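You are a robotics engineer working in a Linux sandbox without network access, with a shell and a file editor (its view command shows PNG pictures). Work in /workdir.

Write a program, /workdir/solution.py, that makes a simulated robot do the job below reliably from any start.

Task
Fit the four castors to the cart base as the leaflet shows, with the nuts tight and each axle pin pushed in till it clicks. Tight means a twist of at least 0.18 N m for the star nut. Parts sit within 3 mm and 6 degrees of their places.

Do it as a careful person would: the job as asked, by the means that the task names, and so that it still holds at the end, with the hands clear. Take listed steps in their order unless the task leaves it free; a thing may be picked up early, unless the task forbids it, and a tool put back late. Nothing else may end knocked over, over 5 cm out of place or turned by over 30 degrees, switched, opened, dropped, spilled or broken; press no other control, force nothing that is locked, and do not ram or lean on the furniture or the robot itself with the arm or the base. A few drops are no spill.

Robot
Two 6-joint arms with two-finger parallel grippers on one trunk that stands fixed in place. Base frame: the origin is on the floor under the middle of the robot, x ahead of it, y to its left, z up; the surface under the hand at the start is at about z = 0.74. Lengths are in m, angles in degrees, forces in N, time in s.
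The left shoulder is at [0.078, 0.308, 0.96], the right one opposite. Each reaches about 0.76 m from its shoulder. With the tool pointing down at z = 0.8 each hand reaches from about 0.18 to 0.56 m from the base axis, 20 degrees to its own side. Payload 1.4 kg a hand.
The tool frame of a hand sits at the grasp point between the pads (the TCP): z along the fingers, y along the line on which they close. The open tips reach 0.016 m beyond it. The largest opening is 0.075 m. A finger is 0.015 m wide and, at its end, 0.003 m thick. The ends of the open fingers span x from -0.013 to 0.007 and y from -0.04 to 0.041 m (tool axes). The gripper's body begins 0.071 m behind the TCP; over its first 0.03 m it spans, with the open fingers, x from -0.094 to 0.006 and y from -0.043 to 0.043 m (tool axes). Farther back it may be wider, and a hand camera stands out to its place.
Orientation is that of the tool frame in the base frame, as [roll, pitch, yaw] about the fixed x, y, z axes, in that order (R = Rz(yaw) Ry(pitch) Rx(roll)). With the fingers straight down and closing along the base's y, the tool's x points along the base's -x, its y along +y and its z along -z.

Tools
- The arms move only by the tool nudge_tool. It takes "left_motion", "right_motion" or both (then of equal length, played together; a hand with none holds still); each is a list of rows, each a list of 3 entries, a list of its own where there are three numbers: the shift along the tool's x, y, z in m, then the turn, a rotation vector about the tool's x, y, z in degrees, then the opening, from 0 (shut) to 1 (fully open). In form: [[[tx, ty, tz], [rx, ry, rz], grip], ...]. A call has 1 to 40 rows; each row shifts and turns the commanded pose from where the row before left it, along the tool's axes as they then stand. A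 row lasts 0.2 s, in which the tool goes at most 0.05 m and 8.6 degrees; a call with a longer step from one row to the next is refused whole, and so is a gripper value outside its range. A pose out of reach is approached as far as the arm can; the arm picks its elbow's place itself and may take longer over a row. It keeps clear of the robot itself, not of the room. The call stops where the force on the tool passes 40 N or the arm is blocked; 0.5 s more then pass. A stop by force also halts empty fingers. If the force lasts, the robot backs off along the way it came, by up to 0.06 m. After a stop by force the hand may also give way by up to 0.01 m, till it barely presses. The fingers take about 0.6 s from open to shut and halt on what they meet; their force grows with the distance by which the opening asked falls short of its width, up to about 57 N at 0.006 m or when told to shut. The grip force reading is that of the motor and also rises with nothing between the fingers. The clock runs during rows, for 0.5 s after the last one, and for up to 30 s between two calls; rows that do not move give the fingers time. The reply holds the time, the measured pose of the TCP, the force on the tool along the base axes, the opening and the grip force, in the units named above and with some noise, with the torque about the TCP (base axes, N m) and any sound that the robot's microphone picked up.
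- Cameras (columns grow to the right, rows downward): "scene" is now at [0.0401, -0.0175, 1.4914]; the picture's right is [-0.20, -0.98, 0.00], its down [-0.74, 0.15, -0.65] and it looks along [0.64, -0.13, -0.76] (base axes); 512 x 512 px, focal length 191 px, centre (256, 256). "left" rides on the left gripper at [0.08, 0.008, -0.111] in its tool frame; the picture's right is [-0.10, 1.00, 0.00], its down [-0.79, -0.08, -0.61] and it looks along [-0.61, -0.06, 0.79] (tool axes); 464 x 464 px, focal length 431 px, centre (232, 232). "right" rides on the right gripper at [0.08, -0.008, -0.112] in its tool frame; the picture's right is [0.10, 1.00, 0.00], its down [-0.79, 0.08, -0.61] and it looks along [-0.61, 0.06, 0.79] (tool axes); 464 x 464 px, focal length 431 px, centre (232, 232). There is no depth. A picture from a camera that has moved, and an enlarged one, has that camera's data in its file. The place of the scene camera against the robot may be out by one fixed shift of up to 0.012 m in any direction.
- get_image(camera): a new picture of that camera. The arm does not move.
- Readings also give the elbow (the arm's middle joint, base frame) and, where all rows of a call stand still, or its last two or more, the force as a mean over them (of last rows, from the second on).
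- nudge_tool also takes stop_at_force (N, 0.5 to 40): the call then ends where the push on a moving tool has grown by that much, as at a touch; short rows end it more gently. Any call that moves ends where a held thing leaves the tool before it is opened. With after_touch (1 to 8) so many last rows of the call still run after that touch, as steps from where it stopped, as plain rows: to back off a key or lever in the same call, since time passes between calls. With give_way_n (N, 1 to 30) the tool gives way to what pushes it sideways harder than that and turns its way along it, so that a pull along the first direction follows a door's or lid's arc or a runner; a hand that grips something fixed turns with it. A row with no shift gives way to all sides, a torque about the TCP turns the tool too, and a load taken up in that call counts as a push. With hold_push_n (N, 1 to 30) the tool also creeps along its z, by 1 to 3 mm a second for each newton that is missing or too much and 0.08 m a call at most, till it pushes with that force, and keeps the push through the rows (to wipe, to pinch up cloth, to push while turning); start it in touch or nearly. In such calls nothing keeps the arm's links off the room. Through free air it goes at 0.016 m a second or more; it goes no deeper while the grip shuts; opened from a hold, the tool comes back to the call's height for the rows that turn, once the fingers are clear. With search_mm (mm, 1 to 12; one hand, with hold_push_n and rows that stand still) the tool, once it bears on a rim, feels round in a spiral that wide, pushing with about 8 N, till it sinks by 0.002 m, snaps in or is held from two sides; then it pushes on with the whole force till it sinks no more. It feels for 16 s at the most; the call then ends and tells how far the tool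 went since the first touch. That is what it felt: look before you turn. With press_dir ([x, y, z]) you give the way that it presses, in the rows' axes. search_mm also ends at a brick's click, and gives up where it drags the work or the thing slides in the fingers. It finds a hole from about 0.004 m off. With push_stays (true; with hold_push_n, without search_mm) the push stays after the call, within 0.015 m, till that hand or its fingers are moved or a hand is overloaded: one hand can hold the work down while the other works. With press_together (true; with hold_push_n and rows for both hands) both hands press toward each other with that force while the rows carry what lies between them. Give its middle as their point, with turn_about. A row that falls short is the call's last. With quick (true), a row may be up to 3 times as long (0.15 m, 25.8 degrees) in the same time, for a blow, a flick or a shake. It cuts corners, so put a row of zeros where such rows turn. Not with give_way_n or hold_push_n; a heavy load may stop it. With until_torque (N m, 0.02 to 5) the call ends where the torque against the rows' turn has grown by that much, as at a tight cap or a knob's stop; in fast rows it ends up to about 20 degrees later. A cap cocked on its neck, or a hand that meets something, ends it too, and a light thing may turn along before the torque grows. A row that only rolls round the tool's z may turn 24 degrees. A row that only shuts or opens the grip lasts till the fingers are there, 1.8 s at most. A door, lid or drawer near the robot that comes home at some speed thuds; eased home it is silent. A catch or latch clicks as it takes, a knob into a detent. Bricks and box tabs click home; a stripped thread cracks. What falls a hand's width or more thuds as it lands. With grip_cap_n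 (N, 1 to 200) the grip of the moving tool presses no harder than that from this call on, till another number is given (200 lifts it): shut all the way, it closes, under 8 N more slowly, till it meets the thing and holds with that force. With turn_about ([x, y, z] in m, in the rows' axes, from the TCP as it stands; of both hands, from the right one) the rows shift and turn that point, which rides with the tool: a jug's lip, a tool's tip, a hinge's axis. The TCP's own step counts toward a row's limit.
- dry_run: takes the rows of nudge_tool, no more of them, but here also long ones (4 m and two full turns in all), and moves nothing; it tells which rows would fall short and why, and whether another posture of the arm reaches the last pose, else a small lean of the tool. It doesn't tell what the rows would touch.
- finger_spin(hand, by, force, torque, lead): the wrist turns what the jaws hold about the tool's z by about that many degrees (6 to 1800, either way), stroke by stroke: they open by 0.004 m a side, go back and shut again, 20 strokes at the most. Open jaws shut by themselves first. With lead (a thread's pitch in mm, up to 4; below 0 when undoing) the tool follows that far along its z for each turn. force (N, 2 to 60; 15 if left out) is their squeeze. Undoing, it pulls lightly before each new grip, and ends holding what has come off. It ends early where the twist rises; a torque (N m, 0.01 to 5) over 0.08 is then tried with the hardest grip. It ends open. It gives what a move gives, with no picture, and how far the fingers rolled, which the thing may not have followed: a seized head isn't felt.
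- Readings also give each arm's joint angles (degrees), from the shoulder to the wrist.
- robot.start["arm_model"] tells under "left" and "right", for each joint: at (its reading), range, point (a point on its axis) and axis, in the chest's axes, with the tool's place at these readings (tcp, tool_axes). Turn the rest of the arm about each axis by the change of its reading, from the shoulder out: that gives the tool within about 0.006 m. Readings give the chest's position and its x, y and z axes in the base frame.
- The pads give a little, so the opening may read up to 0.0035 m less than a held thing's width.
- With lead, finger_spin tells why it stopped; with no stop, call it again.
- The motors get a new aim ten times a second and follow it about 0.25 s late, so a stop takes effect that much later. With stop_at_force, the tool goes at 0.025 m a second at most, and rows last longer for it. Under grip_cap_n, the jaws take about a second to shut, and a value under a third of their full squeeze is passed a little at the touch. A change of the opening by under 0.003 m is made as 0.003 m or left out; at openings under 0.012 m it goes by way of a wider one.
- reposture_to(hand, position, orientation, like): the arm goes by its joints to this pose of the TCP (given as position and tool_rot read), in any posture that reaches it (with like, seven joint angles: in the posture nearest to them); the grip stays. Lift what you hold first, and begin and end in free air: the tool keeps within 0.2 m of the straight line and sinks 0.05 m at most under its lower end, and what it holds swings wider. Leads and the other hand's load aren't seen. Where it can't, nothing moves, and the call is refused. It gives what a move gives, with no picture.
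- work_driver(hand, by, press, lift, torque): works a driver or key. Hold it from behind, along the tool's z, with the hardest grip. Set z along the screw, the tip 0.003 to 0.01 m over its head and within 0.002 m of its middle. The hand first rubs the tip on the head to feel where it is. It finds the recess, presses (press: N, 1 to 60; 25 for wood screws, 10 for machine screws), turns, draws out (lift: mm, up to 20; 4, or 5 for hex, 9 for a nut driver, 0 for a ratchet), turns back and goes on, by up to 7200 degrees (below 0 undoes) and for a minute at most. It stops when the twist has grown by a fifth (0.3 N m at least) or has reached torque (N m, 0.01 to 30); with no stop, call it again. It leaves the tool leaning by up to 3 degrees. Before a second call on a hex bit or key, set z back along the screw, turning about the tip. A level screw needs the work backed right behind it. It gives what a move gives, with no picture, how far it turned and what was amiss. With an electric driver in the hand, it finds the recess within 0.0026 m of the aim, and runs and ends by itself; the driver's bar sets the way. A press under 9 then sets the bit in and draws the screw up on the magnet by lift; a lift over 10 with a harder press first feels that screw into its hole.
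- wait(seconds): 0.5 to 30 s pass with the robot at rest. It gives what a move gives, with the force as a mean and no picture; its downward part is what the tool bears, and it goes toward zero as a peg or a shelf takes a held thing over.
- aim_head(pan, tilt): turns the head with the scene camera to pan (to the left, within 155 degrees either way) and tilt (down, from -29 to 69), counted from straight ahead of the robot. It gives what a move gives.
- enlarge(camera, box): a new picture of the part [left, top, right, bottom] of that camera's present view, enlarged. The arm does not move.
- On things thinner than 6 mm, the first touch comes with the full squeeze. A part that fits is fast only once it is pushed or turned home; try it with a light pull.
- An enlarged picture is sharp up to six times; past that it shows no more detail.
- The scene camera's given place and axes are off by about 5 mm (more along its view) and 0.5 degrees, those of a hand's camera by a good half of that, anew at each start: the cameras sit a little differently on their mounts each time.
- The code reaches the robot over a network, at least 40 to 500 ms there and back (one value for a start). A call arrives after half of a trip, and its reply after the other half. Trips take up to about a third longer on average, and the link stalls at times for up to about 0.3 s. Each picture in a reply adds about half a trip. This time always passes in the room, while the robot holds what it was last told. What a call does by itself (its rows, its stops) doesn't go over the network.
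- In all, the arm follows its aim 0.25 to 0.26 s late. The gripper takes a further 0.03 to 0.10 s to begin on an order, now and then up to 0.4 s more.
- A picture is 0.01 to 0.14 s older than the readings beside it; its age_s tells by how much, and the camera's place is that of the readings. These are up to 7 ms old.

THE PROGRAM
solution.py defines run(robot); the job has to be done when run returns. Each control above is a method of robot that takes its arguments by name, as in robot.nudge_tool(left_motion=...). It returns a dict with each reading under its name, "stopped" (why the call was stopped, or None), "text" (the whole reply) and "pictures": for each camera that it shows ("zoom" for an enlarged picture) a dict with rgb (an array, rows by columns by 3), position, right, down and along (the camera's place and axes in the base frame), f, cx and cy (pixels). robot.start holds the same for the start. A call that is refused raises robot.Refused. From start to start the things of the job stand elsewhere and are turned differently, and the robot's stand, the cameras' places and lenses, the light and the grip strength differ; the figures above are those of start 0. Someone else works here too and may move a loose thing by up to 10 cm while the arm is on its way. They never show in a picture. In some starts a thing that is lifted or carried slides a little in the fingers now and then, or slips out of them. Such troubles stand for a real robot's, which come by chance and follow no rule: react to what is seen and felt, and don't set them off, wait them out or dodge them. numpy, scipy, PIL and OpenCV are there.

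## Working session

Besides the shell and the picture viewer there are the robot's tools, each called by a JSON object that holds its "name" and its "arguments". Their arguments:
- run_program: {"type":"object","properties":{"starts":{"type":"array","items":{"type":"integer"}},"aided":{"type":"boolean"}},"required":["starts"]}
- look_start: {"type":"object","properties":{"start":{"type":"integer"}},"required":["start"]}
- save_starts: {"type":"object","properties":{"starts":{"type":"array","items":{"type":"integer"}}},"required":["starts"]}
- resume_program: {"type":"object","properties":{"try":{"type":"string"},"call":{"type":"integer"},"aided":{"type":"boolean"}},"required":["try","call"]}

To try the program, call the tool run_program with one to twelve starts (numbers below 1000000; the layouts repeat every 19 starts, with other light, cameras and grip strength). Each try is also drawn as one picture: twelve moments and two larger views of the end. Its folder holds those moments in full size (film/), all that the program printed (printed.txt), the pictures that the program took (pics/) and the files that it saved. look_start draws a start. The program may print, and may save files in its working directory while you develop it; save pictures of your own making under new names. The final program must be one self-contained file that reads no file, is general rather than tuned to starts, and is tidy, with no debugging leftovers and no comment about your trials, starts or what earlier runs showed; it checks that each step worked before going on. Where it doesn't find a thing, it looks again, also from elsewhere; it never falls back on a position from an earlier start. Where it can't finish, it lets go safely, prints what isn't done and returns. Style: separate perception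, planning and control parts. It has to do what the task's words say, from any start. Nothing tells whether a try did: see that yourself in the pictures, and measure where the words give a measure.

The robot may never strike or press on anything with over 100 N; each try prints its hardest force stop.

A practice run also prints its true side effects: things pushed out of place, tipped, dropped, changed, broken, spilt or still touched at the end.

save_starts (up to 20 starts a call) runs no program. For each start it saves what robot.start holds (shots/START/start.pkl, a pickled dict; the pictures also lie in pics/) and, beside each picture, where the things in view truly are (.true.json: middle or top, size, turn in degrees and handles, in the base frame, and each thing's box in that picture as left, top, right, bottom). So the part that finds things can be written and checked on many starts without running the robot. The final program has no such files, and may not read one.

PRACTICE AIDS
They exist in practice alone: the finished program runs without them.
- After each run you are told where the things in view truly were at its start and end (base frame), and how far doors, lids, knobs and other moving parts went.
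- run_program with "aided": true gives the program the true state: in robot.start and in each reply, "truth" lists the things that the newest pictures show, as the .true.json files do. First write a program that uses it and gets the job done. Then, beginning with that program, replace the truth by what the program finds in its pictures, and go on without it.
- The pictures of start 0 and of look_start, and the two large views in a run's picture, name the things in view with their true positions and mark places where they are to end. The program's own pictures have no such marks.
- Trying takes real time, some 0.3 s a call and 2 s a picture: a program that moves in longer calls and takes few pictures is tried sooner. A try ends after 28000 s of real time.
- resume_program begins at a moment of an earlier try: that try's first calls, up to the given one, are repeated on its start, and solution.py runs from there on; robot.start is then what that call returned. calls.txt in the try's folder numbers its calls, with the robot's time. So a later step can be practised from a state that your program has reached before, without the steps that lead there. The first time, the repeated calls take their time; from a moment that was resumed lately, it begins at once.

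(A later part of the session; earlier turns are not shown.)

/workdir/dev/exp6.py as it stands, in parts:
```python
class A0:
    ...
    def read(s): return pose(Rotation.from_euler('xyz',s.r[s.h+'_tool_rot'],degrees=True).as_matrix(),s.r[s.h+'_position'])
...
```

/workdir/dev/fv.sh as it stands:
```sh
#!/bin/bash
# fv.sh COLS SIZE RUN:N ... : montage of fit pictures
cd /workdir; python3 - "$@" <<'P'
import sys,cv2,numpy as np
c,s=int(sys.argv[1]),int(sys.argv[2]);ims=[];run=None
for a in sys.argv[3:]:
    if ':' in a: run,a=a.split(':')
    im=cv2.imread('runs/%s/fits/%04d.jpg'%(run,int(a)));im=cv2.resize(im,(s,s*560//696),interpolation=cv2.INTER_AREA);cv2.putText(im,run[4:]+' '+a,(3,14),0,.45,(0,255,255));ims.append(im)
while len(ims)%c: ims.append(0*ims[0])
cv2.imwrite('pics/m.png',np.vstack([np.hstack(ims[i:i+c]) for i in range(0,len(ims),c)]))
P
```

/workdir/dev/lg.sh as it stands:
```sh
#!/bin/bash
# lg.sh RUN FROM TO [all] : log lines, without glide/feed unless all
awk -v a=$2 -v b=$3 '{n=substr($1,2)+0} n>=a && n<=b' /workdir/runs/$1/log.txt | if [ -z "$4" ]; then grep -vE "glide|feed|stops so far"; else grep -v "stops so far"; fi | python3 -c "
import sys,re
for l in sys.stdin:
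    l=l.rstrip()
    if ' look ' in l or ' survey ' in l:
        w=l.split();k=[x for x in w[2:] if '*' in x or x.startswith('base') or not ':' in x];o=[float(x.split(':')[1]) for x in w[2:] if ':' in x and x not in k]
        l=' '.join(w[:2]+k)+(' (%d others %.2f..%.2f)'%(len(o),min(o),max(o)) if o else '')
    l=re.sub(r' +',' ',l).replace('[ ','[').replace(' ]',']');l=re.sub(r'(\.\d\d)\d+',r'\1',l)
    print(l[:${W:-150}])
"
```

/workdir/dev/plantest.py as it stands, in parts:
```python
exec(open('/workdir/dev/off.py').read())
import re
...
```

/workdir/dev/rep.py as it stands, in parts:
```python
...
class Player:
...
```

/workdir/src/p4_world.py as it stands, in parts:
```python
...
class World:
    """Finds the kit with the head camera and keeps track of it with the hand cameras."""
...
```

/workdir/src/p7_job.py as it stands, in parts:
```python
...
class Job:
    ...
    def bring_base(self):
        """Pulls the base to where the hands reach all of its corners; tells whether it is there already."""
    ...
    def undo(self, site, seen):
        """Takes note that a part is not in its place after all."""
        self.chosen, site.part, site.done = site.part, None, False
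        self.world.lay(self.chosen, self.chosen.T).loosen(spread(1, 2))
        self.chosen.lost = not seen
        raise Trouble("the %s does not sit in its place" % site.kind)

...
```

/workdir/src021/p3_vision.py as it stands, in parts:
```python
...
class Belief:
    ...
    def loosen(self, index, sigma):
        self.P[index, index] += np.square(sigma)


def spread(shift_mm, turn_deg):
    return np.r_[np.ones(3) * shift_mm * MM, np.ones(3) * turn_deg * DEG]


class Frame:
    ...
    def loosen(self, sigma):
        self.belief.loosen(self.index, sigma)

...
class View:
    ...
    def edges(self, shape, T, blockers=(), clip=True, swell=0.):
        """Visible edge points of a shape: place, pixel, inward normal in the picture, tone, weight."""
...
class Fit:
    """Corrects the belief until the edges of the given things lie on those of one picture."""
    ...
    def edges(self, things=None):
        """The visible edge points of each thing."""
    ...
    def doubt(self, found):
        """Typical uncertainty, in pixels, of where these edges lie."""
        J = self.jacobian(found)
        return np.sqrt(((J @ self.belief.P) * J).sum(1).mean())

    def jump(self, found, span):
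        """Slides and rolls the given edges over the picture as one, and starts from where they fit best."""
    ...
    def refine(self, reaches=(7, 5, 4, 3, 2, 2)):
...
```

```bash
cd /workdir; cat dev/dbg.py; cat dev/rep.py; ls runs/021_start104; head -c 1500 runs/021_start104/log.txt
```

```text
# ---- development only
import os
LOG=[None]
def DEBUG(*a):
    if LOG[0] is None: print(*a)
    else: print('[%d]'%LOG[1].n,*a,file=LOG[0],flush=True)
def SHOW(W,view,scores,blockers,focus):
    DEBUG('look',' '.join('%s%s:%.2f'%(t.kind,'*'*(t is focus),s) for t,s in scores.items()))
    if LOG[0] is None: return
    found=Fit(view,[b for b in blockers if b.kind not in('cradle','rest') and not b.lost],blockers).edges()
    im=cv2.resize(np.clip(view.rgb*1.4,0,255).astype(np.uint8),None,fx=1.5,fy=1.5,interpolation=cv2.INTER_CUBIC)[:560]
    for t,e in found.items():
        for u,v in (e[:,3:5]*1.5).astype(int): im[max(0,v-1):v+1,max(0,u-1):u+1]=(255,0,255) if t is focus or t.parent in W.tools.values() else (0,255,255)
    os.makedirs('fits',exist_ok=True);cv2.imwrite('fits/%04d.jpg'%LOG[1].n,im[...,::-1],[1,88])

def HEARD(r):
    t=[l for l in r['text'].split('\n') if not l.startswith(('time:','left_','right_','chest','head pan','left joints','right joints','stops so far'))]
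    if t or r['stopped']: DEBUG('HEARD',r['stopped'],t)

TRUTH={}
TNAMES=dict(base='cart base',pad='bumper pad',fork='castor fork',wheel='castor wheel',pin='axle pin',nut='star nut')
def TRUE(part,site):
    "true middle of the part from the true middle of what carries its site, less the believed one (base axes, mm)"
    tr=TRUTH.get('t')
    if not tr: return ''
    def err(t):
        c=[x for x in tr if x['name']==TNAMES[t.kind]]
        if not c: return np.full(3,np.nan)
        e=[np.array(x['centre'])-t.middle for x in c];return min(e,key=np.linalg.norm)
    return 'true-belief %s'%np.round((err(part)-err(site.parent))/MM,1)
"""import after off.py: Player(run,n) feeds recorded replies from call n+1 on"""
class Done(BaseException): pass
class Player:
    Refused=Exception
    def __init__(s,run,n,last=10**9):
        if run not in _CALLS: _CALLS.clear();_CALLS[run]=calls(run,False)
        s.C=_CALLS[run];s.n=n;s.last=last;s.start=s.C[0][2]
    def next(s,name):
        s.n+=1
        if s.n>=len(s.C) or s.n>s.last or s.C[s.n][0]!=name: raise Done()
        r=dict(s.C[s.n][2]);TRUTH['t']=r.get('truth') or TRUTH.get('t')
        if r.get('pictures'): r['pictures']={a:dict(b) for a,b in r['pictures'].items()};dec((0,0,r))
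        return r
    def __getattr__(s,name): return lambda **k: s.next(name)
def ckpts(run): return sorted(int(f[-8:-4]) for f in glob.glob('/workdir/runs/%s/state_*'%run))
def marks(run,what): return [int(l.split(']')[0][1:]) for l in open('/workdir/runs/%s/log.txt'%run) if what in l]
def resume(run,n,last=10**9):
    job=state(run,n);R=Player(run,n,last);job.world.robot=R
    for a in job.arms.values(): a.robot=R
    return job,R
def terr(t):
    c=[np.array(x['centre'])-t.middle for x in TRUTH['t'] if x['name']==TNAMES[t.kind]]
    return min(c,key=np.linalg.norm)/MM if c else np.full(3,np.nan)
calls.pkl
calls.txt
film
film.png
fits
log.txt
pics
printed.txt
solution.py
[5] adopt board 1 0 [0.7  0.52]
[10] adopt base 1 0 [0.78 0.39 0.35 0.3 ]
[10] adopt pad 4 0 [0.84 0.83 0.79 0.77 0.32 0.39 0.3  0.28 0.27 0.23]
[10] adopt fork 4 0 [0.71 0.67 0.63 0.62 0.45 0.44 0.41 0.34 0.31 0.31]
[10] adopt wheel 4 0 [0.75 0.75 0.72 0.72 0.31 0.31 0.21 0.21 0.21 0.2 ]
[10] adopt pin 4 0 [0.78 0.78 0.77 0.77 0.77 0.77 0.37 0.36 0.34 0.34]
[10] adopt nut 4 0 [0.7  0.54 0.53 0.53 0.55 0.53 0.31 0.14 0.12 0.11]
[10] survey board:0.67 pad:0.81 pad:0.84 pad:0.81 pad:0.77 fork:0.71 fork:0.68 fork:0.72 fork:0.65 base:0.75 wheel:0.81 wheel:0.75 wheel:0.76 wheel:0.72 pin:0.77 pin:0.78 pin:0.77 pin:0.77 nut:0.62 nut:0.62 nut:0.69 nut:0.53 lost []
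[10] base [ 0.55 -0.03] 50.0 goal [ 0.42 -0.01] 0.32211455223545993
[12] look board:0.34 wheel:0.51 wheel:0.43 pin:0.34 pin:0.47 nut:0.47 nut:0.35 base*:0.32
[12] TROUBLE the base is no longer where it was
[18] adopt base 1 0 [0.79 0.39 0.29 0.27]
[18] survey board:0.67 pad:0.84 pad:0.83 pad:0.80 pad:0.79 fork:0.71 fork:0.65 fork:0.74 fork:0.64 base:0.75 wheel:0.77 wheel:0.81 wheel:0.79 wheel:0.77 pin:0.77 pin:0.76 pin:0.68 pin:0.78 nut:0.63 nut:0.59 nut:0.67 nut:0.53 lost []
[18] base [ 0.55 -0.04] 50.0 goal [ 0.42 -0.01] 0.3242301361330244
[20] look board:0.29 wheel:0.53 wheel:0.30 pin:0.28 pin:0.65 nut:0.46 base*:0.35
[20] TROUBLE the base is no longer where it was
[26] adopt base 1 0 [0.79 0.39 0.28 0.33]
[26] survey board:0.68 pad:0.84 pad:0.83 pad:0.81 pad:0.78 fork:0.70 fork:0.66 fork:0.73 fork:0.64 base:0.75 wheel:0
```

```bash
cd /workdir; W=170 dev/lg.sh 021_start104 12 200 | grep -vE "survey|adopt" | head -30; cat runs/021_start104/printed.txt | tail -5 | cut -c1-300; dev/fv.sh 3 420 021_start104:12 021_start104:20 021_start104:28
```

```text
[12] look base*:0.32 (7 others 0.34..0.51)
[12] TROUBLE the base is no longer where it was
[18] base [0.55 -0.04] 50.0 goal [0.42 -0.01] 0.32
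[20] look base*:0.35 (6 others 0.28..0.65)
[20] TROUBLE the base is no longer where it was
[26] base [0.55 -0.03] 50.0 goal [0.42 -0.01] 0.30
[28] look base*:0.33 (6 others 0.32..0.62)
[28] TROUBLE the base is no longer where it was
[34] base [0.55 -0.03] 50.0 goal [0.42 -0.01] 0.29
[36] look base*:0.33 (6 others 0.33..0.65)
[36] TROUBLE the base is no longer where it was
[42] base [0.55 -0.03] 50.0 goal [0.42 -0.01] 0.28
[44] look base*:0.35 (6 others 0.32..0.63)
[46] look base*:0.57 (5 others 0.50..0.82)
[51] look base*:0.36 (1 others 0.40..0.40)
[59] look base*:0.59 (2 others 0.44..0.64)
[63] base gaps [5.3, 5.6]
[68] HEARD stopped in row 4 (left hand): the held thing left the tool; the commanded pose is now the measured one ['stopped in row 4 (left hand): the held thing left the 
[73] look base*:0.13 (2 others 0.55..0.69)
[73] TROUBLE the base is no longer where it was
[80] base [0.49 -0.03] 50.0 goal [0.42 -0.02] 0.32
[82] look base*:0.39 (6 others 0.23..0.67)
[84] look base*:0.64 (5 others 0.61..0.83)
[89] look base*:0.52 (1 others 0.58..0.58)
[97] look base*:0.66 (2 others 0.76..0.84)
[101] base gaps [5.6, 5.6]
[116] look base*:0.40 (3 others 0.57..0.70)
[117] look base*:0.65 (4 others 0.60..0.83)
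[117] dragged [4.09 -0.04 0.52 0.01 0.01 -0.78]
[117] Traceback (most recent call last):
  File "solution.py", line 2165, in persist
    raise Trouble(reason)
<run_path>.Trouble: the base is no longer where it was

pad:---- fork:---- nut:---- wheel:---- pin:---- [] 117 calls 297 s
```

View /workdir/pics/m.png

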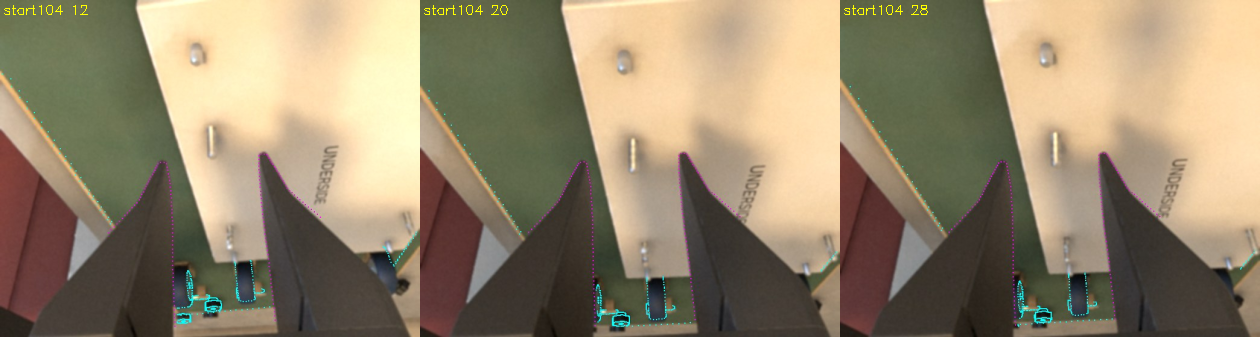

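```bash
cd /workdir; cat src/p3_vision.py
```

```text
# ---------------------------------------------------------------- perception: what is believed

class Belief:
    """One Gaussian over the small corrections of every frame and joint."""

    def __init__(self):
        self.x, self.P = np.zeros(0), np.zeros((0, 0))

    def claim(self, count):
        self.x, self.P = np.pad(self.x, (0, count)), np.pad(self.P, (0, count))
        return np.arange(len(self.x) - count, len(self.x))

    def reset(self, index, sigma):
        self.x[index] = self.P[index] = self.P[:, index] = 0
        self.loosen(index, sigma)

    def loosen(self, index, sigma):
        self.P[index, index] += np.square(sigma)


def spread(shift_mm, turn_deg):
    return np.r_[np.ones(3) * shift_mm * MM, np.ones(3) * turn_deg * DEG]


class Frame:
    """A pose that rides on a parent, known up to a correction in the belief; with a shape, a thing."""
    SWELL = dict(pin=.03, nut=.012, wheel=.003, fork=.002)   # how much larger or smaller light may make a thing look

    def __init__(self, belief, kind=None, shape=None):
        self.belief, self.index, self.swell = belief, belief.claim(6), belief.claim(1)
        self.kind, self.shape = kind, shape or SHAPES.get(kind)
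        self.parent, self.anchor, self.cache = None, np.eye(4), (None, None)
        self.lost, self.sighted, self.score = True, False, 0.

    def put(self, T, parent, sigma):
        self.parent, self.anchor = parent, inv(parent.T) @ T if parent else T
        self.lost = self.sighted = False
        self.belief.reset(self.index, sigma)
        self.belief.reset(self.swell, self.SWELL.get(self.kind, 0))
        return self

    def loosen(self, sigma):
        self.belief.loosen(self.index, sigma)

    @property
    def local(self):
        change = self.belief.x[self.index]
        key = change.tobytes() + self.anchor.tobytes()
        if self.cache[0] != key:
            self.cache = key, moved(self.anchor, change)
        return self.cache[1]

    @property
    def T(self):
        return self.parent.T @ self.local if self.parent else self.local

    @property
    def middle(self):
        return apply(self.T, self.shape.centre)

    def twists(self):
        """How the frame moves, as speed at the origin and spin, with each number of the belief."""
        S = self.parent.twists() if self.parent else np.zeros((6, len(self.belief.x)))
        R = self.parent.T[:3, :3] if self.parent else np.eye(3)
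        S[:, self.index] = np.block([[R, np.cross(self.T[:3, 3], R.T).T], [0 * R, R]])
        return S


class Tool:
    """Where a gripper truly is: the read joint angles plus fixed offsets and a part that wanders with posture."""
    OFFSET = np.array([1.5, 2, 2, 3, 3, 3]) * DEG
    WANDER = np.array([.2, .3, .3, .5, .4, .4]) * DEG

    def __init__(self, belief, chain, T):
        self.belief, self.chain, self.q = belief, chain, chain.inverse(T)
        self.fixed, self.wandering = belief.claim(6), belief.claim(6)
        belief.reset(self.fixed, self.OFFSET)
        belief.reset(self.wandering, self.WANDER)
        self.seen_at, self.cache = self.q, (None, None)

    @property
    def offset(self):
        return self.belief.x[self.fixed] + self.belief.x[self.wandering]

    @property
    def T(self):
        q = self.q + self.offset
        if self.cache[0] != q.tobytes():
            self.cache = q.tobytes(), self.chain.forward(q)
        return self.cache[1]

    def twists(self):
        J = self.chain.jacobian(self.q + self.offset)
        J[:3] += np.cross(self.T[:3, 3], J[3:].T).T
        S = np.zeros((6, len(self.belief.x)))
        S[:, self.fixed] = S[:, self.wandering] = J
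        return S

    def drift(self):
        """Forgets the wandering part by as much as the posture has changed since the last picture."""
        kept = np.exp(-np.linalg.norm(self.q - self.seen_at) / 1.5 - .02)
        self.belief.x[self.wandering] *= kept
        self.belief.P[self.wandering] *= kept
        self.belief.P[:, self.wandering] *= kept
        self.belief.loosen(self.wandering, self.WANDER * np.sqrt(1 - kept ** 2))
        self.seen_at = self.q


# ---------------------------------------------------------------- perception: pictures

def camera_pose(picture):
    axes = np.array([picture["right"], picture["down"], picture["along"]]).T
    return pose(Rotation.from_matrix(axes).as_matrix(), picture["position"])


class View:
    """A picture with its camera: projects edges and finds them again in the pixels."""
    OPPONENT = np.array([[1 / 3, 1 / 3, 1 / 3], [2.5, -2.5, 0], [-.75, -.75, 1.5]], np.float32).T
    TONES = np.array([[0, 0, 0], [-1, .6, .67], [0, .5, 0], [0, -.4, 1.3]], np.float32)
    BORDER = 96
    HAND_ROWS = 365   # a hand camera sees only the gripper below this row

    def __init__(self, picture, camera, near=False):
        self.camera, self.f, self.near = camera, picture["f"], near
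        self.centre = np.array([picture["cx"], picture["cy"]])
        self.rgb = cv2.GaussianBlur(picture["rgb"].astype(np.float32), (0, 0), .7)
        self.limit = np.array([self.rgb.shape[1], self.HAND_ROWS if near else self.rgb.shape[0]])
        self.slopes, self.maps = None, {}

    def pixels(self, P, T=None):
        Y = apply(inv(self.camera.T if T is None else T), P)
        return self.f * Y[..., :2] / np.maximum(Y[..., 2:], .01) + self.centre

    def inside(self, uv, margin=3):
        return ((uv > margin) & (uv < self.limit - margin)).all(-1)

    def on_plane(self, uv, z):
        T = self.camera.T
        ray = T[:3, :3] @ np.r_[(uv - self.centre) / self.f, 1]
        return T[:3, 3] + ray * (z - T[2, 3]) / ray[2]

    def edges(self, shape, T, blockers=(), clip=True, swell=0.):
        """Visible edge points of a shape: place, pixel, inward normal in the picture, tone, weight."""
        C = self.camera.T
        rows = shape.outline(apply(inv(T), C[:3, 3]))
        rows[rows[:, 9] == GLOSSY, 9] = ANY if self.near else DARK
        P = apply(T, rows[:, :3])
        uv = self.pixels(P + swell * (P - apply(T, shape.centre)), C)
        seen = self.inside(uv) if clip else np.ones(len(P), bool)
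        for other, into, margin in blockers:
            eye, Q = apply(into, C[:3, 3]), apply(into, P)
            rays = (Q - eye) / np.linalg.norm(Q - eye, axis=1)[:, None]
            for solid in other.solids:
                near = seen & (np.linalg.norm(np.cross(rays, solid.centre - eye), axis=1) < solid.radius + margin)
                if near.any():
                    seen[near] = ~solid.hides(eye, Q[near], margin)
        rows, P, uv = rows[seen], P[seen], uv[seen]
        along, inward = (self.pixels(P + 1e-4 * rows[:, k:k + 3] @ T[:3, :3].T, C) - self.pixels(P, C) for k in (3, 6))
        normal = along[:, ::-1] * (-1, 1) / (np.linalg.norm(along, axis=1)[:, None] + 1e-12)
        normal *= np.where((normal * inward).sum(1) < 0, -1, 1)[:, None]
        return np.c_[P, uv, normal, rows[:, 9:]]

    def contrast(self, step, tone):
        """Strength of a step in log colour, for the tone that is expected on its inner side."""
        step = step @ self.OPPONENT
        return np.where(tone == ANY, np.linalg.norm(step, axis=-1), (step * self.TONES[tone]).sum(-1))

    def match(self, edges, reach):
        """For each edge point, the distance along its normal to the likeliest edge, and how clear that is."""
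        uv, normal = edges[:, None, 3:5], edges[:, None, 5:7]
        s = np.arange(-reach - 1, reach + 1.1, .5)
        profile = 0
        for aside in (-1.5, 0, 1.5):
            at = (uv + s[:, None] * normal + aside * normal[..., ::-1] * (1, -1) - .5).astype(np.float32)
            profile = profile + cv2.remap(self.rgb, at[..., 0], at[..., 1], cv2.INTER_LINEAR,
                                          borderMode=cv2.BORDER_REPLICATE) / 3
        step = profile[:, 2:] - profile[:, :-2]
        slope = np.linalg.norm(step, axis=2)
        strength = self.contrast(step / (profile[:, 1:-1] + 12), edges[:, 7:8].astype(int))[:, 1:-1].clip(0)
        peak = (slope[:, 1:-1] >= slope[:, :-2]) & (slope[:, 1:-1] > slope[:, 2:])
        merit = peak * strength / (strength + .06) * np.exp(-.5 * (s[2:-2] / reach) ** 2)
        i, k = np.arange(len(edges)), merit.argmax(1)
        a, b, c = slope[i, k], slope[i, k + 1], slope[i, k + 2]
        found = merit[i, k] > 0
        clear = ((strength[i, k] - .012) / (strength[i, k] + .04)).clip(0)
        return found * (s[k + 2] + .25 * (a - c) / np.minimum(a - 2 * b + c, -1e-9)), found * clear

    def darkness(self, solid, T, others):
        """The share of a solid's outline that is filled with black which none of the other things accounts for."""
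        uv = self.pixels(apply(T, solid.corners))
        rings = [uv.mean(0) + s * (uv - uv.mean(0)) for s in (.3, .55, .8, 1.6, 2, 2.4)]
        inner, outer = (np.clip(np.concatenate(r), 0, self.limit - 1).astype(int) for r in (rings[:3], rings[3:]))
        black, around = (self.contrast(np.log(self.rgb[at[:, 1], at[:, 0]] + 12), DARK) for at in (inner, outer))
        taken = np.zeros(self.rgb.shape[:2], np.uint8)
        for other in others:
            for piece in other.shape.solids:
                cv2.fillConvexPoly(taken, cv2.convexHull(self.pixels(apply(other.T, piece.corners)).astype(np.int32)), 1)
        return np.mean((black > np.percentile(around, 55) + .12) & (taken[inner[:, 1], inner[:, 0]] == 0))

    def response(self, tone, sector):
        """Half-size map of how well an edge of this tone and direction fits at each pixel."""
        key = tone, sector % (8 if tone == ANY else 16)
        if key not in self.maps:
            if self.slopes is None:
                half = np.log(cv2.resize(self.rgb, None, fx=.5, fy=.5, interpolation=cv2.INTER_AREA) + 12)
                self.slopes = cv2.Sobel(half, -1, 1, 0) / 8, cv2.Sobel(half, -1, 0, 1) / 8
            (dx, dy), c, s = self.slopes, np.float32(np.cos(sector * np.pi / 8)), np.float32(np.sin(sector * np.pi / 8))
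            fit = (self.contrast(dx * c + dy * s, tone) - np.abs(self.contrast(dy * c - dx * s, tone))).clip(0)
            fit = cv2.GaussianBlur(cv2.dilate(fit / (fit + .05), np.ones((3, 3))), (0, 0), 1)
            fit[self.limit[1] // 2:] = .25
            self.maps[key] = np.pad(fit, self.BORDER, constant_values=.25)
        return self.maps[key]

    def slide(self, edges, span, count=80, peaks=1):
        """The best shifts in pixels, within the span, of a set of edge points, each with its score."""
        span = min(int(span / 2) + 1, self.BORDER * 2 // 3)
        cells = (edges[:, 3:5] / 2).astype(int) + self.BORDER - span
        usable = ((cells >= 0) & (cells < self.limit // 2 + 2 * (self.BORDER - span))).all(1)
        if usable.sum() < max(8, len(edges) / 2):
            return [(0., np.zeros(2))]
        weight = np.cumsum(edges[:, 8] * usable)
        picked = np.searchsorted(weight, (np.arange(count) + .5) / count * weight[-1])
        sectors = np.round(heading(edges[picked, 5:7]) * 8 / np.pi)
        total = np.zeros((2 * span + 1, 2 * span + 1), np.float32)
        for u, v, tone, sector in np.c_[cells[picked], edges[picked, 7], sectors].astype(int).tolist():
            total += self.response(tone, sector)[v:v + 2 * span + 1, u:u + 2 * span + 1]
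        best = []
        for _ in range(peaks):
            _, top, _, at = cv2.minMaxLoc(total)
            best.append((top / count, 2. * (np.array(at) - span)))
            cv2.circle(total, at, 12, 0, -1)
        return best


class Fit:
    """Corrects the belief until the edges of the given things lie on those of one picture."""
    NOISE = 1.2

    def __init__(self, view, things, blockers):
        self.view, self.things, self.blockers = view, things, blockers
        self.belief = view.camera.belief
        self.prior = self.belief.x.copy()
        self.scores, self.counts, self.information = {}, {}, None

    def edges(self, things=None):
        """The visible edge points of each thing."""
        view, eye = self.view, self.view.camera.T[:3, 3]
        poses = {b: b.T for b in self.blockers + self.things}
        rays = {b: apply(T, b.shape.centre) - eye for b, T in poses.items()}
        cones = {b: (r / np.linalg.norm(r), np.arcsin(min(1, b.shape.radius / np.linalg.norm(r)))) for b, r in rays.items()}

        def overlap(a, b):
            return np.arccos(np.clip(a[0] @ b[0], -1, 1)) < a[1] + b[1]

        field = view.camera.T[:3, :3] @ np.r_[(view.limit / 2 - view.centre) / view.f, 1]
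        field = field / np.linalg.norm(field), np.arctan(np.linalg.norm(view.limit) / 2 / view.f)
        found = {}
        for thing in things or self.things:
            if overlap(cones[thing], field):
                others = [(b.shape, inv(poses[b]), (.8 if b.kind == "finger" else -.3) * MM) for b in self.blockers
                          if b is not thing and overlap(cones[b], cones[thing])]
                edges = view.edges(thing.shape, poses[thing], others, swell=self.belief.x[thing.swell])
                if len(edges) > 3:
                    found[thing] = edges
        return found

    def jacobian(self, found):
        """Change of each edge point's pixel along its normal with each number of the belief."""
        C, camera = self.view.camera.T, self.view.camera.twists()
        blocks = []
        for thing, edges in found.items():
            Y, n = apply(inv(C), edges[:, :3]), edges[:, 5:7]
            g = (self.view.f / Y[:, 2:] * np.c_[n, -(n * Y[:, :2]).sum(1) / Y[:, 2]]) @ C[:3, :3].T
            blocks.append(np.c_[g, np.cross(edges[:, :3], g)] @ (thing.twists() - camera))
            blocks[-1][:, thing.swell[0]] = (g * (edges[:, :3] - thing.middle)).sum(1)
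        return np.concatenate(blocks)

    def solve(self, J, distance, weight, scale):
        used = np.flatnonzero(np.abs(J).max(0) > 1e-6)
        J, P = J[:, used], self.belief.P
        target = distance + J @ (self.belief.x - self.prior)[used]
        error = distance
        for _ in range(3):
            w = weight / (1 + (error / scale) ** 2) ** 2 / self.NOISE ** 2
            H = J.T @ (J * w[:, None])
            A = np.eye(len(used)) + H @ P[np.ix_(used, used)]
            change = P[:, used] @ np.linalg.solve(A, J.T @ (w * target))
            error = target - J @ change[used]
        self.belief.x[:] = self.prior + change
        self.information = used, A, H
        return error

    def doubt(self, found):
        """Typical uncertainty, in pixels, of where these edges lie."""
        J = self.jacobian(found)
        return np.sqrt(((J @ self.belief.P) * J).sum(1).mean())

    def jump(self, found, span):
        """Slides and rolls the given edges over the picture as one, and starts from where they fit best."""
        edges = np.concatenate(list(found.values()))
        offset = edges[:, 3:5] - edges[:, 3:5].mean(0)
        grid = np.arange(-2, 3) if span > 24 else np.arange(-1, 2)
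        trials = []
        for roll in grid * 1.5 * DEG:
            for zoom in grid * .02:
                move = zoom * offset + roll * offset[:, ::-1] * (-1, 1)
                trial = edges.copy()
                trial[:, 3:5] += move
                score, slid = self.view.slide(trial, span, 150)[0]
                trials.append((score, move + slid))
        move = max(trials, key=lambda t: t[0])[1]
        self.solve(self.jacobian(found), (move * edges[:, 5:7]).sum(1), edges[:, 8], 1e3)

    def refine(self, reaches=(7, 5, 4, 3, 2, 2)):
        for reach in reaches:
            found = self.edges()
            if not found:
                return
            edges = np.concatenate(list(found.values()))
            distance, clear = self.view.match(edges, reach)
            error = self.solve(self.jacobian(found), distance, clear * edges[:, 8], .35 * reach + .2)
        hits = clear * np.exp(-.5 * (error / .8) ** 2)
        ends = np.cumsum([len(e) for e in found.values()])[:-1]
        self.counts = {t: e[:, 8].sum() for t, e in found.items()}
        self.scores = {t: np.average(h, weights=found[t][:, 8]) for t, h in zip(found, np.split(hits, ends))}

    def keep(self):
        if self.information:
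            (used, A, H), P = self.information, self.belief.P
            P -= P[:, used] @ np.linalg.solve(A, H) @ P[used]
            P[:] = (P + P.T) / 2

    def undo(self):
        self.belief.x[:] = self.prior
        self.information = None
```

```bash
cd /workdir; cat dev/off.py; cat > /tmp/a.py <<'E'
exec(open('/workdir/dev/off.py').read());exec(open('/workdir/dev/rep.py').read())
run='021_start104'
R=Player(run,0,12);job=Job(R)
fb=World.follow_base
def spy(self,view,blockers):
    ims=[]
    def draw():
        found=Fit(view,[b for b in blockers if b.kind not in('cradle','rest')],blockers).edges()
        im=cv2.resize(np.clip(view.rgb,0,255).astype(np.uint8),None,fx=1.5,fy=1.5,interpolation=cv2.INTER_CUBIC)[:560]
        for t,e in found.items():
            for u,v in (e[:,3:5]*1.5).astype(int): im[max(0,v-1):v+1,max(0,u-1):u+1]=(255,0,255) if t.kind=='base' else (0,255,255)
        ims.append(im)
    draw();self.base.loosen(spread((1.5,1.5,.1),(0,0,1)))
    f=Fit(view,[self.base],blockers);fo=f.edges();print('doubt',f.doubt(fo));f.jump(fo,12+3*f.doubt(fo));f.refine();print(f.scores.values());draw();f.undo()
    cv2.imwrite('/workdir/pics/m.png',np.hstack(ims)[...,::-1])
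    return fb(self,view,blockers)
World.follow_base=spy
try: job.bring_base()
except (Done,Trouble) as e: print(e)
E
python3 /tmp/a.py | tail -5 | cut -c1-200
```

```text
"""offline helpers: import * after building the source parts"""
import sys,pickle,json,glob,time
from PIL import Image
import os
for f in sorted(glob.glob('/workdir/src/p*.py')): exec(compile(open(f).read(),f,'exec'))
np.set_printoptions(precision=2,suppress=True,linewidth=200)
def calls(d,pics=True):
    out=[];f=open((d if d.startswith('/') else '/workdir/runs/'+d)+'/calls.pkl','rb')
    while True:
        try: c=pickle.load(f)
        except Exception: return out
        if pics: dec(c)
        out.append(c)
def dec(c):
    for v in (c[2].get('pictures') or {}).values():
        if isinstance(v['rgb'],bytes): v['rgb']=cv2.imdecode(np.frombuffer(v['rgb'],np.uint8),1)
    return c
def pic(c): return list(dec(c)[2]['pictures'].values())[0]
def readT(r,h): return pose(Rotation.from_euler('xyz',r[h+'_tool_rot'],degrees=True).as_matrix(),r[h+'_position'])
def tile(ims,cols,out='/workdir/pics/m.png',size=None):
    if size: ims=[cv2.resize(i,(size,int(size*i.shape[0]/i.shape[1])),interpolation=cv2.INTER_AREA) for i in ims]
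    h=max(i.shape[0] for i in ims);w=max(i.shape[1] for i in ims)
    W=np.zeros((h*((len(ims)+cols-1)//cols),w*min(cols,len(ims)),3),np.uint8)
    for k,i in enumerate(ims):
        if i.ndim==2: i=np.dstack([i]*3)
        W[k//cols*h:k//cols*h+i.shape[0],k%cols*w:k%cols*w+i.shape[1]]=i
    Image.fromarray(W).save(out)
def crop(im,box,sc,gain=1,grid=10):
    l,t,r,b=box
    im=cv2.resize(im[t:b,l:r],None,fx=sc,fy=sc,interpolation=cv2.INTER_CUBIC)
    im=np.clip(im*float(gain),0,255).astype(np.uint8)
    for x in range((l//grid+1)*grid,r,grid):
        cv2.line(im,(int((x-l)*sc),0),(int((x-l)*sc),6),(255,255,0),1)
        if x%(2*grid)==0: cv2.putText(im,str(x),(int((x-l)*sc)-10,18),0,.35,(255,255,0))
    for y in range((t//grid+1)*grid,b,grid):
        cv2.line(im,(0,int((y-t)*sc)),(6,int((y-t)*sc)),(255,255,0),1)
        if y%(2*grid)==0: cv2.putText(im,str(y),(8,int((y-t)*sc)+4),0,.35,(255,255,0))
    return im
def draw(view,found,sc=1,gain=1.):
    im=cv2.resize(np.clip(view.rgb*gain,0,255).astype(np.uint8),None,fx=sc,fy=sc,interpolation=cv2.INTER_CUBIC)
    for e in (found.values() if isinstance(found,dict) else found):
        for u,v,w in np.c_[e[:,3:5]*sc,e[:,8]]:
            if 0<=u<im.shape[1] and 0<=v<im.shape[0]: im[max(0,int(v)-1):int(v)+1,int(u)]=(255,0,255) if w==1 else (0,255,255)
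    return im
exec(open("/workdir/dev/dbg.py").read())
NAMES={'cart base':'base','bumper pad':'pad','castor fork':'fork','castor wheel':'wheel','axle pin':'pin','star nut':'nut'}
def versus(W,truth,kinds=None):
    out=[]
    for t in truth:
        k=NAMES.get(t['name'])
        c=[p for p in W.known() if p.kind==k]
        if not c or kinds and k not in kinds: continue
        p=min(c,key=lambda p:np.linalg.norm(p.middle-t['centre']));out.append((k,(p.middle-t['centre'])*1e3,np.arccos(np.clip(p.T[2,2],-1,1))/DEG,t['tilt']))
    return out
class Fake:
    def __init__(s,C): s.C=C;s.start=dec(C[0])[2];s.queue=[]
    def get_image(s,camera): return dec(s.queue.pop(0))[2]
    def enlarge(s,camera,box):
        if box[2]-box[0]>150:
            p=dict(pic(s.C[4]));l,t,r,b=box;k=512/(r-l)
            p.update(rgb=cv2.resize(p['rgb'][t:b,l:r],(512,512),interpolation=cv2.INTER_CUBIC),f=p['f']*k,cx=(p['cx']-l)*k,cy=(p['cy']-t)*k)
            return {'pictures':{'zoom':p}}
        s.n=getattr(s,'n',-1)+1;return dec(s.C[5+s.n%4])[2]
def state(run,n):
    src=open('/workdir/dev/main.py').read().split('def run(')[0];exec(src,globals())
    return upgrade(restore('/workdir/runs/%s/state_%04d.pkl'%(run,n),None))
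def topview(W,box,sc=2,out=None):
    t=Terrain(W);(i,j),(k,m)=t.cells(np.array([box[:2],box[2:]]));h=np.clip((t.heights[i:k,j:m]-.735)/.05,0,1)[::-1,::-1]
    return cv2.resize(cv2.applyColorMap((h*255).astype(np.uint8),cv2.COLORMAP_VIRIDIS)[...,::-1],None,fx=sc,fy=sc,interpolation=cv2.INTER_NEAREST)
_CALLS={}
def pre(run,n):
    """job, arm, sought just before call n (a look), with the robot set to give that picture"""
    if 'UP_' not in globals(): exec(open('/workdir/dev/main.py').read().split('def run(')[0],globals())
    job,tag=UP_(open('/workdir/runs/%s/re/pre_%04d.pkl'%(run,n),'rb')).load()
    if run not in _CALLS: _CALLS.clear();_CALLS[run]=calls(run,False)
    C=_CALLS[run];it=iter(C[n:])
    def give(**k):
        c=next(it);r=dict(c[2]);r['pictures']={a:dict(b) for a,b in r['pictures'].items()};return dec((0,0,r))[2]
    job.world.robot=type('R',(),dict(get_image=staticmethod(give),enlarge=staticmethod(give)))
    return (upgrade(job),*(tag or (None,None)))
def quiet(): LOG[:]=[open('/dev/null','w'),type('N',(),dict(n=0))];globals()['SHOW']=lambda *a:None
def looks(run): return sorted(int(f[-8:-4]) for f in glob.glob('/workdir/runs/%s/re/pre_*'%run))
def upgrade(job):
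    W=job.world
    if hasattr(W,'preview'): return job
    fr=[W.board,W.base,W.head]+W.parts+W.holders+list(W.cameras.values())+[f for v in W.fingers.values() for f in v]
    for f in fr:
        if f is None: continue
        f.swell=W.belief.claim(1);f.cache=(None,None);f.sighted=False;W.belief.reset(f.swell,Frame.SWELL.get(f.kind,0))
    W.preview=View(dict(f=431.,cx=232.,cy=232.,rgb=np.zeros((464,464,3),np.uint8)),Frame(W.belief),near=True)
    job.planner.failures=Counter();W.mirages=getattr(W,'mirages',[])
    for a in job.arms.values():
        if a.grip is not None: a.grip.gaps=(a.grip.width-4.5e-3,1);a.grip.key=0
    return job
def surv(d):
    if 'UP_' not in globals(): exec(open('/workdir/dev/main.py').read().split('def run(')[0],globals())
    return upgrade(UP_(open('/workdir/surv/%s.pkl'%d,'rb')).load())Traceback (most recent call last):
  File "/tmp/a.py", line 3, in <module>
    R=Player(run,0,12);job=Job(R)
                           ~~~^^^
  File "/workdir/src/p7_job.py", line 19, in __init__
    self.world = World(robot, {hand: Chain(robot.start, hand) for hand in HANDS})
                 ~~~~~^^^^^^^^^^^^^^^^^^^^^^^^^^^^^^^^^^^^^^^^^^^^^^^^^^^^^^^^^^^
  File "/workdir/src/p4_world.py", line 48, in __init__
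    self.preview = View(robot.start["pictures"][HANDS[0]], Frame(self.belief), near=True)
                   ~~~~^^^^^^^^^^^^^^^^^^^^^^^^^^^^^^^^^^^^^^^^^^^^^^^^^^^^^^^^^^^^^^^^^^
  File "/workdir/src/p3_vision.py", line 128, in __init__
    self.rgb = cv2.GaussianBlur(picture["rgb"].astype(np.float32), (0, 0), .7)
                                ^^^^^^^^^^^^^^^^^^^^^
AttributeError: 'bytes' object has no attribute 'astype'
```

View /workdir/pics/m.png

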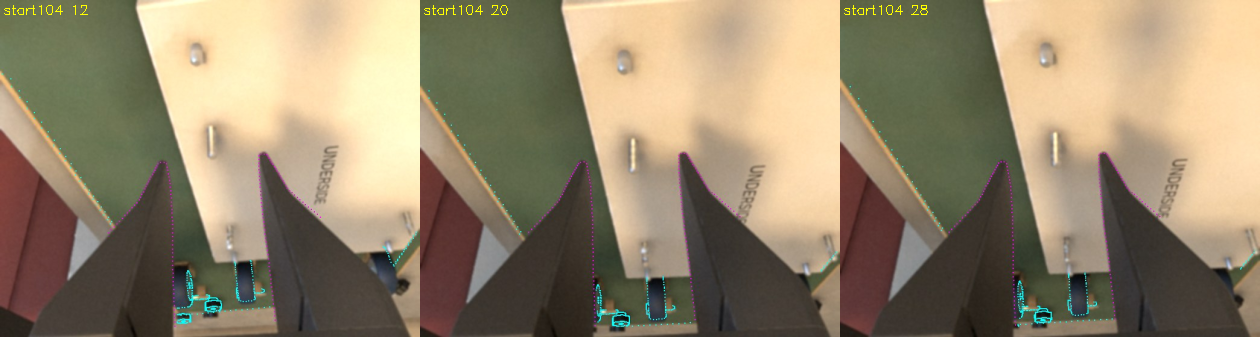

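```bash
cd /workdir; sed -i 's/s.start=s.C\[0\]\[2\]/s.start=dec(s.C[0])[2]/' dev/rep.py; python3 /tmp/a.py | tail -5 | cut -c1-200
```

```text
base [ 0.55 -0.03] 50.0 goal [ 0.42 -0.01] 0.32211455218876933
doubt 3.3639883511982878
dict_values([np.float64(0.3184121710686324)])
look board:0.34 wheel:0.51 wheel:0.43 pin:0.34 pin:0.47 nut:0.47 nut:0.35 base*:0.32
the base is no longer where it was
```

View /workdir/pics/m.png

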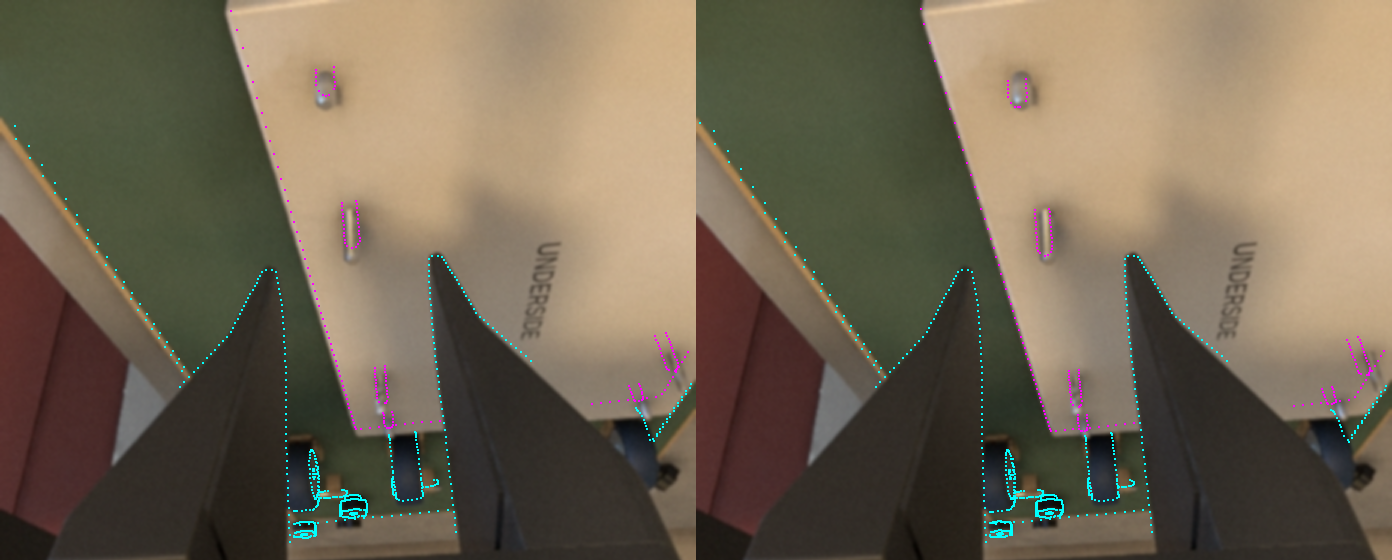

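```bash
cd /workdir; grep "=====" runs/021_start105/log.txt; W=200 dev/lg.sh 021_start105 465 560 | grep -vE "adopt" | cut -c1-170| head -40; W=200 dev/lg.sh 021_start105 705 730 | grep -vE "adopt" | cut -c1-200
```

```text
[47] ===== pad (1, -1) [ 0.51 -0.06]
[93] ===== pad (1, 1) [0.51 0.14]
[134] ===== pad (-1, -1) [ 0.35 -0.06]
[174] ===== pad (-1, 1) [0.35 0.14]
[299] ===== fork (1, -1) [ 0.5  -0.07]
[419] ===== fork (1, 1) [0.51 0.14]
[460] ===== fork (-1, -1) [ 0.35 -0.06]
[517] ===== fork (-1, 1) [0.35 0.14]
[559] ===== nut (1, -1) [ 0.5  -0.03]
[702] ===== nut (1, 1) [0.5 0.1]
[468] look fork*:0.60 (1 others 0.69..0.69)
[472] gripped fork gap 32.9 short 1.1
[474] look fork*:0.15 (1 others 0.55..0.55)
[474] held fork 0.15 gap 32.5 vs grip [3.31 0. 5.49 -0. -0. 0.]
[474] unload 0.9 0 [0.45 0.33 0.75] [3. 91. 95.99 150.]
[475] HEARD stopped in row 1 (left hand): the held thing left the tool; the commanded pose is now the measured one ['stopped in row 1 (left hand): the held thing left the
[475] TROUBLE the hand was stopped on its way
[476] TROUBLE the fork slipped out
[481] survey base:0.76 lost [] (21 others 0.60..0.89)
[481] pick fork [0.63 0.31 0.77] (-1, -1) start 3.8 total 4.6 left grip 5 15 0
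[483] look fork*:0.62 (1 others 0.74..0.74)
[483] hover change [-0.59 -1.69 -0.01 -0.02 -0.03 -0.37]
[488] look fork*:0.63 (1 others 0.38..0.38)
[492] gripped fork gap 32.2 short -0.4
[494] slid fork 0.45 -> 0.68 [-0.82 1.61 -4.4 -2.67 0.48 0.09]
[494] look fork*:0.68 (1 others 0.41..0.41)
[494] held fork 0.68 gap 31.8 vs grip [-0.27 1.63 -1.14 -2.72 0.55 0.1]
[494] drop fork 0.1 0 [0.35 -0.06]
[496] slid fork 0.48 -> 0.64 [-0.81 -0.46 1.37 0.58 -2.28 -0.33]
[496] look base*:0.89 (7 others 0.53..0.77)
[501] look fork*:0.64 base:0.89 (5 others 0.50..0.77)
[505] look fork*:0.71 (4 others 0.51..0.78)
[505] gate fork aim 0.0 [0.09 1.03 20.09] 0.4 true-belief [0.7 -0.2 0.]
[514] look fork*:0.70 base:0.75 (4 others 0.48..0.78)
[514] entered fork left 1.0 [-0.58 -0.15 1.03] 0.1 true-belief [0.7 -0.8 0.1]
[517] look base:0.90 (6 others 0.51..0.77)
[517] placed fork 0.68 [-0.54 -0.18 0.47] 0.2
[517] ===== fork (-1, 1) [0.35 0.14]
[517] pick fork [0.37 0.05 0.8] (-1, 1) start 0.2 total 0.4 left grip 1 -10 0
[519] look base:0.59 fork*:0.56 (3 others 0.47..0.80)
[519] hover change [0.14 0.97 -0.19 -0.06 -0.07 -0.16]
[524] look base:0.61 fork*:0.48 (3 others 0.59..0.74)
[528] gripped fork gap 27.6 short 0.0
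[530] look fork*:0.53 base:0.56 (3 others 0.49..0.74)
[530] held fork 0.53 gap 27.6 vs grip [1. 0.04 0.53 -0.04 -0.28 0.12]
[530] drop fork 0.0 0 [0.35 0.14]
[532] look base*:0.73 (2 others 0.52..0.75)
[537] look fork*:0.56 base:0.74 (1 others 0.68..0.68)
[541] look fork*:0.57 base:0.69 (1 others 0.75..0.75)
[541] gate fork aim 0.0 [-0.14 0.57 17.33] 0.2 true-belief [-0.7 -0.7 1.]
[705] look nut*:0.57 (7 others 0.01..0.64)
[705] hover change [-0.96 0.19 0.05 0.02 -0.03 0.]
[710] look nut*:0.54 (5 others 0.29..0.53)
[714] gripped nut gap 26.2 short 1.8
[716] look nut*:0.59 (6 others 0.01..0.58)
[716] held nut 0.59 gap 26.2 vs grip [1.76 0.03 0.74 0.05 -0. -0.04]
[716] drop nut 0.1 0 [0.5 0.1]
[718] slid nut 0.36 -> 0.61 [0.02 0.27 0.48 4.87 -0.1 8.23]
[718] look base*:0.25 (4 others 0.03..0.80)
[718] TROUBLE the base is no longer where it was
[724] survey base:0.70 lost [] (20 others 0.35..0.88)
[725] look nut*:0.60 (1 others 0.54..0.54)
[725] held nut 0.60 gap 24.1 vs grip [1.74 0.24 1.31 -0.66 -0.09 0.46]
[725] drop nut 0.1 0 [0.51 0.1]
[727] look base*:0.18 (4 others 0.12..0.80)
[727] TROUBLE the base is no longer where it was
```

```bash
cd /workdir; grep -E "^\[(718|724|727|736)\] (look|survey)" runs/021_start105/log.txt; W=200 dev/lg.sh 021_start105 440 460 | cut -c1-150; dev/fv.sh 3 440 021_start105:460 021_start105:718 021_start105:727
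```

```text
[718] look nut:0.67 board:0.80 base*:0.25 pad:0.03 fork:0.18
[724] survey board:0.69 base:0.70 pad:0.87 pad:0.78 pad:0.88 pad:0.86 fork:0.35 fork:0.82 fork:0.55 fork:0.70 wheel:0.80 wheel:0.73 wheel:0.76 wheel:0.73 pin:0.76 pin:0.70 pin:0.77 pin:0.70 nut:0.69 nut:0.67 nut:0.68 lost []
[727] look nut:0.66 board:0.80 base*:0.18 pad:0.12 fork:0.14
[736] look nut:0.66 board:0.80 base*:0.28 pad:0.14 fork:0.15
[441] look fork*:0.58 base:0.75 (3 others 0.23..0.87)
[445] look fork*:0.60 base:0.71 (2 others 0.26..0.74)
[445] gate fork aim 0.0 [-0.43 -1.2 24.01] 0.8 true-belief [-1. 0.9 1.1]
[457] look fork*:0.60 base:0.52 (1 others 0.61..0.61)
[457] entered fork left -0.0 [0. -0.06 -0.02] 0.4 true-belief [-1. 1.5 1.1]
[460] look base:0.68 (3 others 0.61..0.82)
[460] placed fork 0.60 [0.22 0.15 -0.04] 0.1
[460] ===== fork (-1, -1) [0.35 -0.06]
[460] pick fork [0.65 0.31 0.77] (-1, -1) start 4.2 total 5.0 left grip 5 15 0
```

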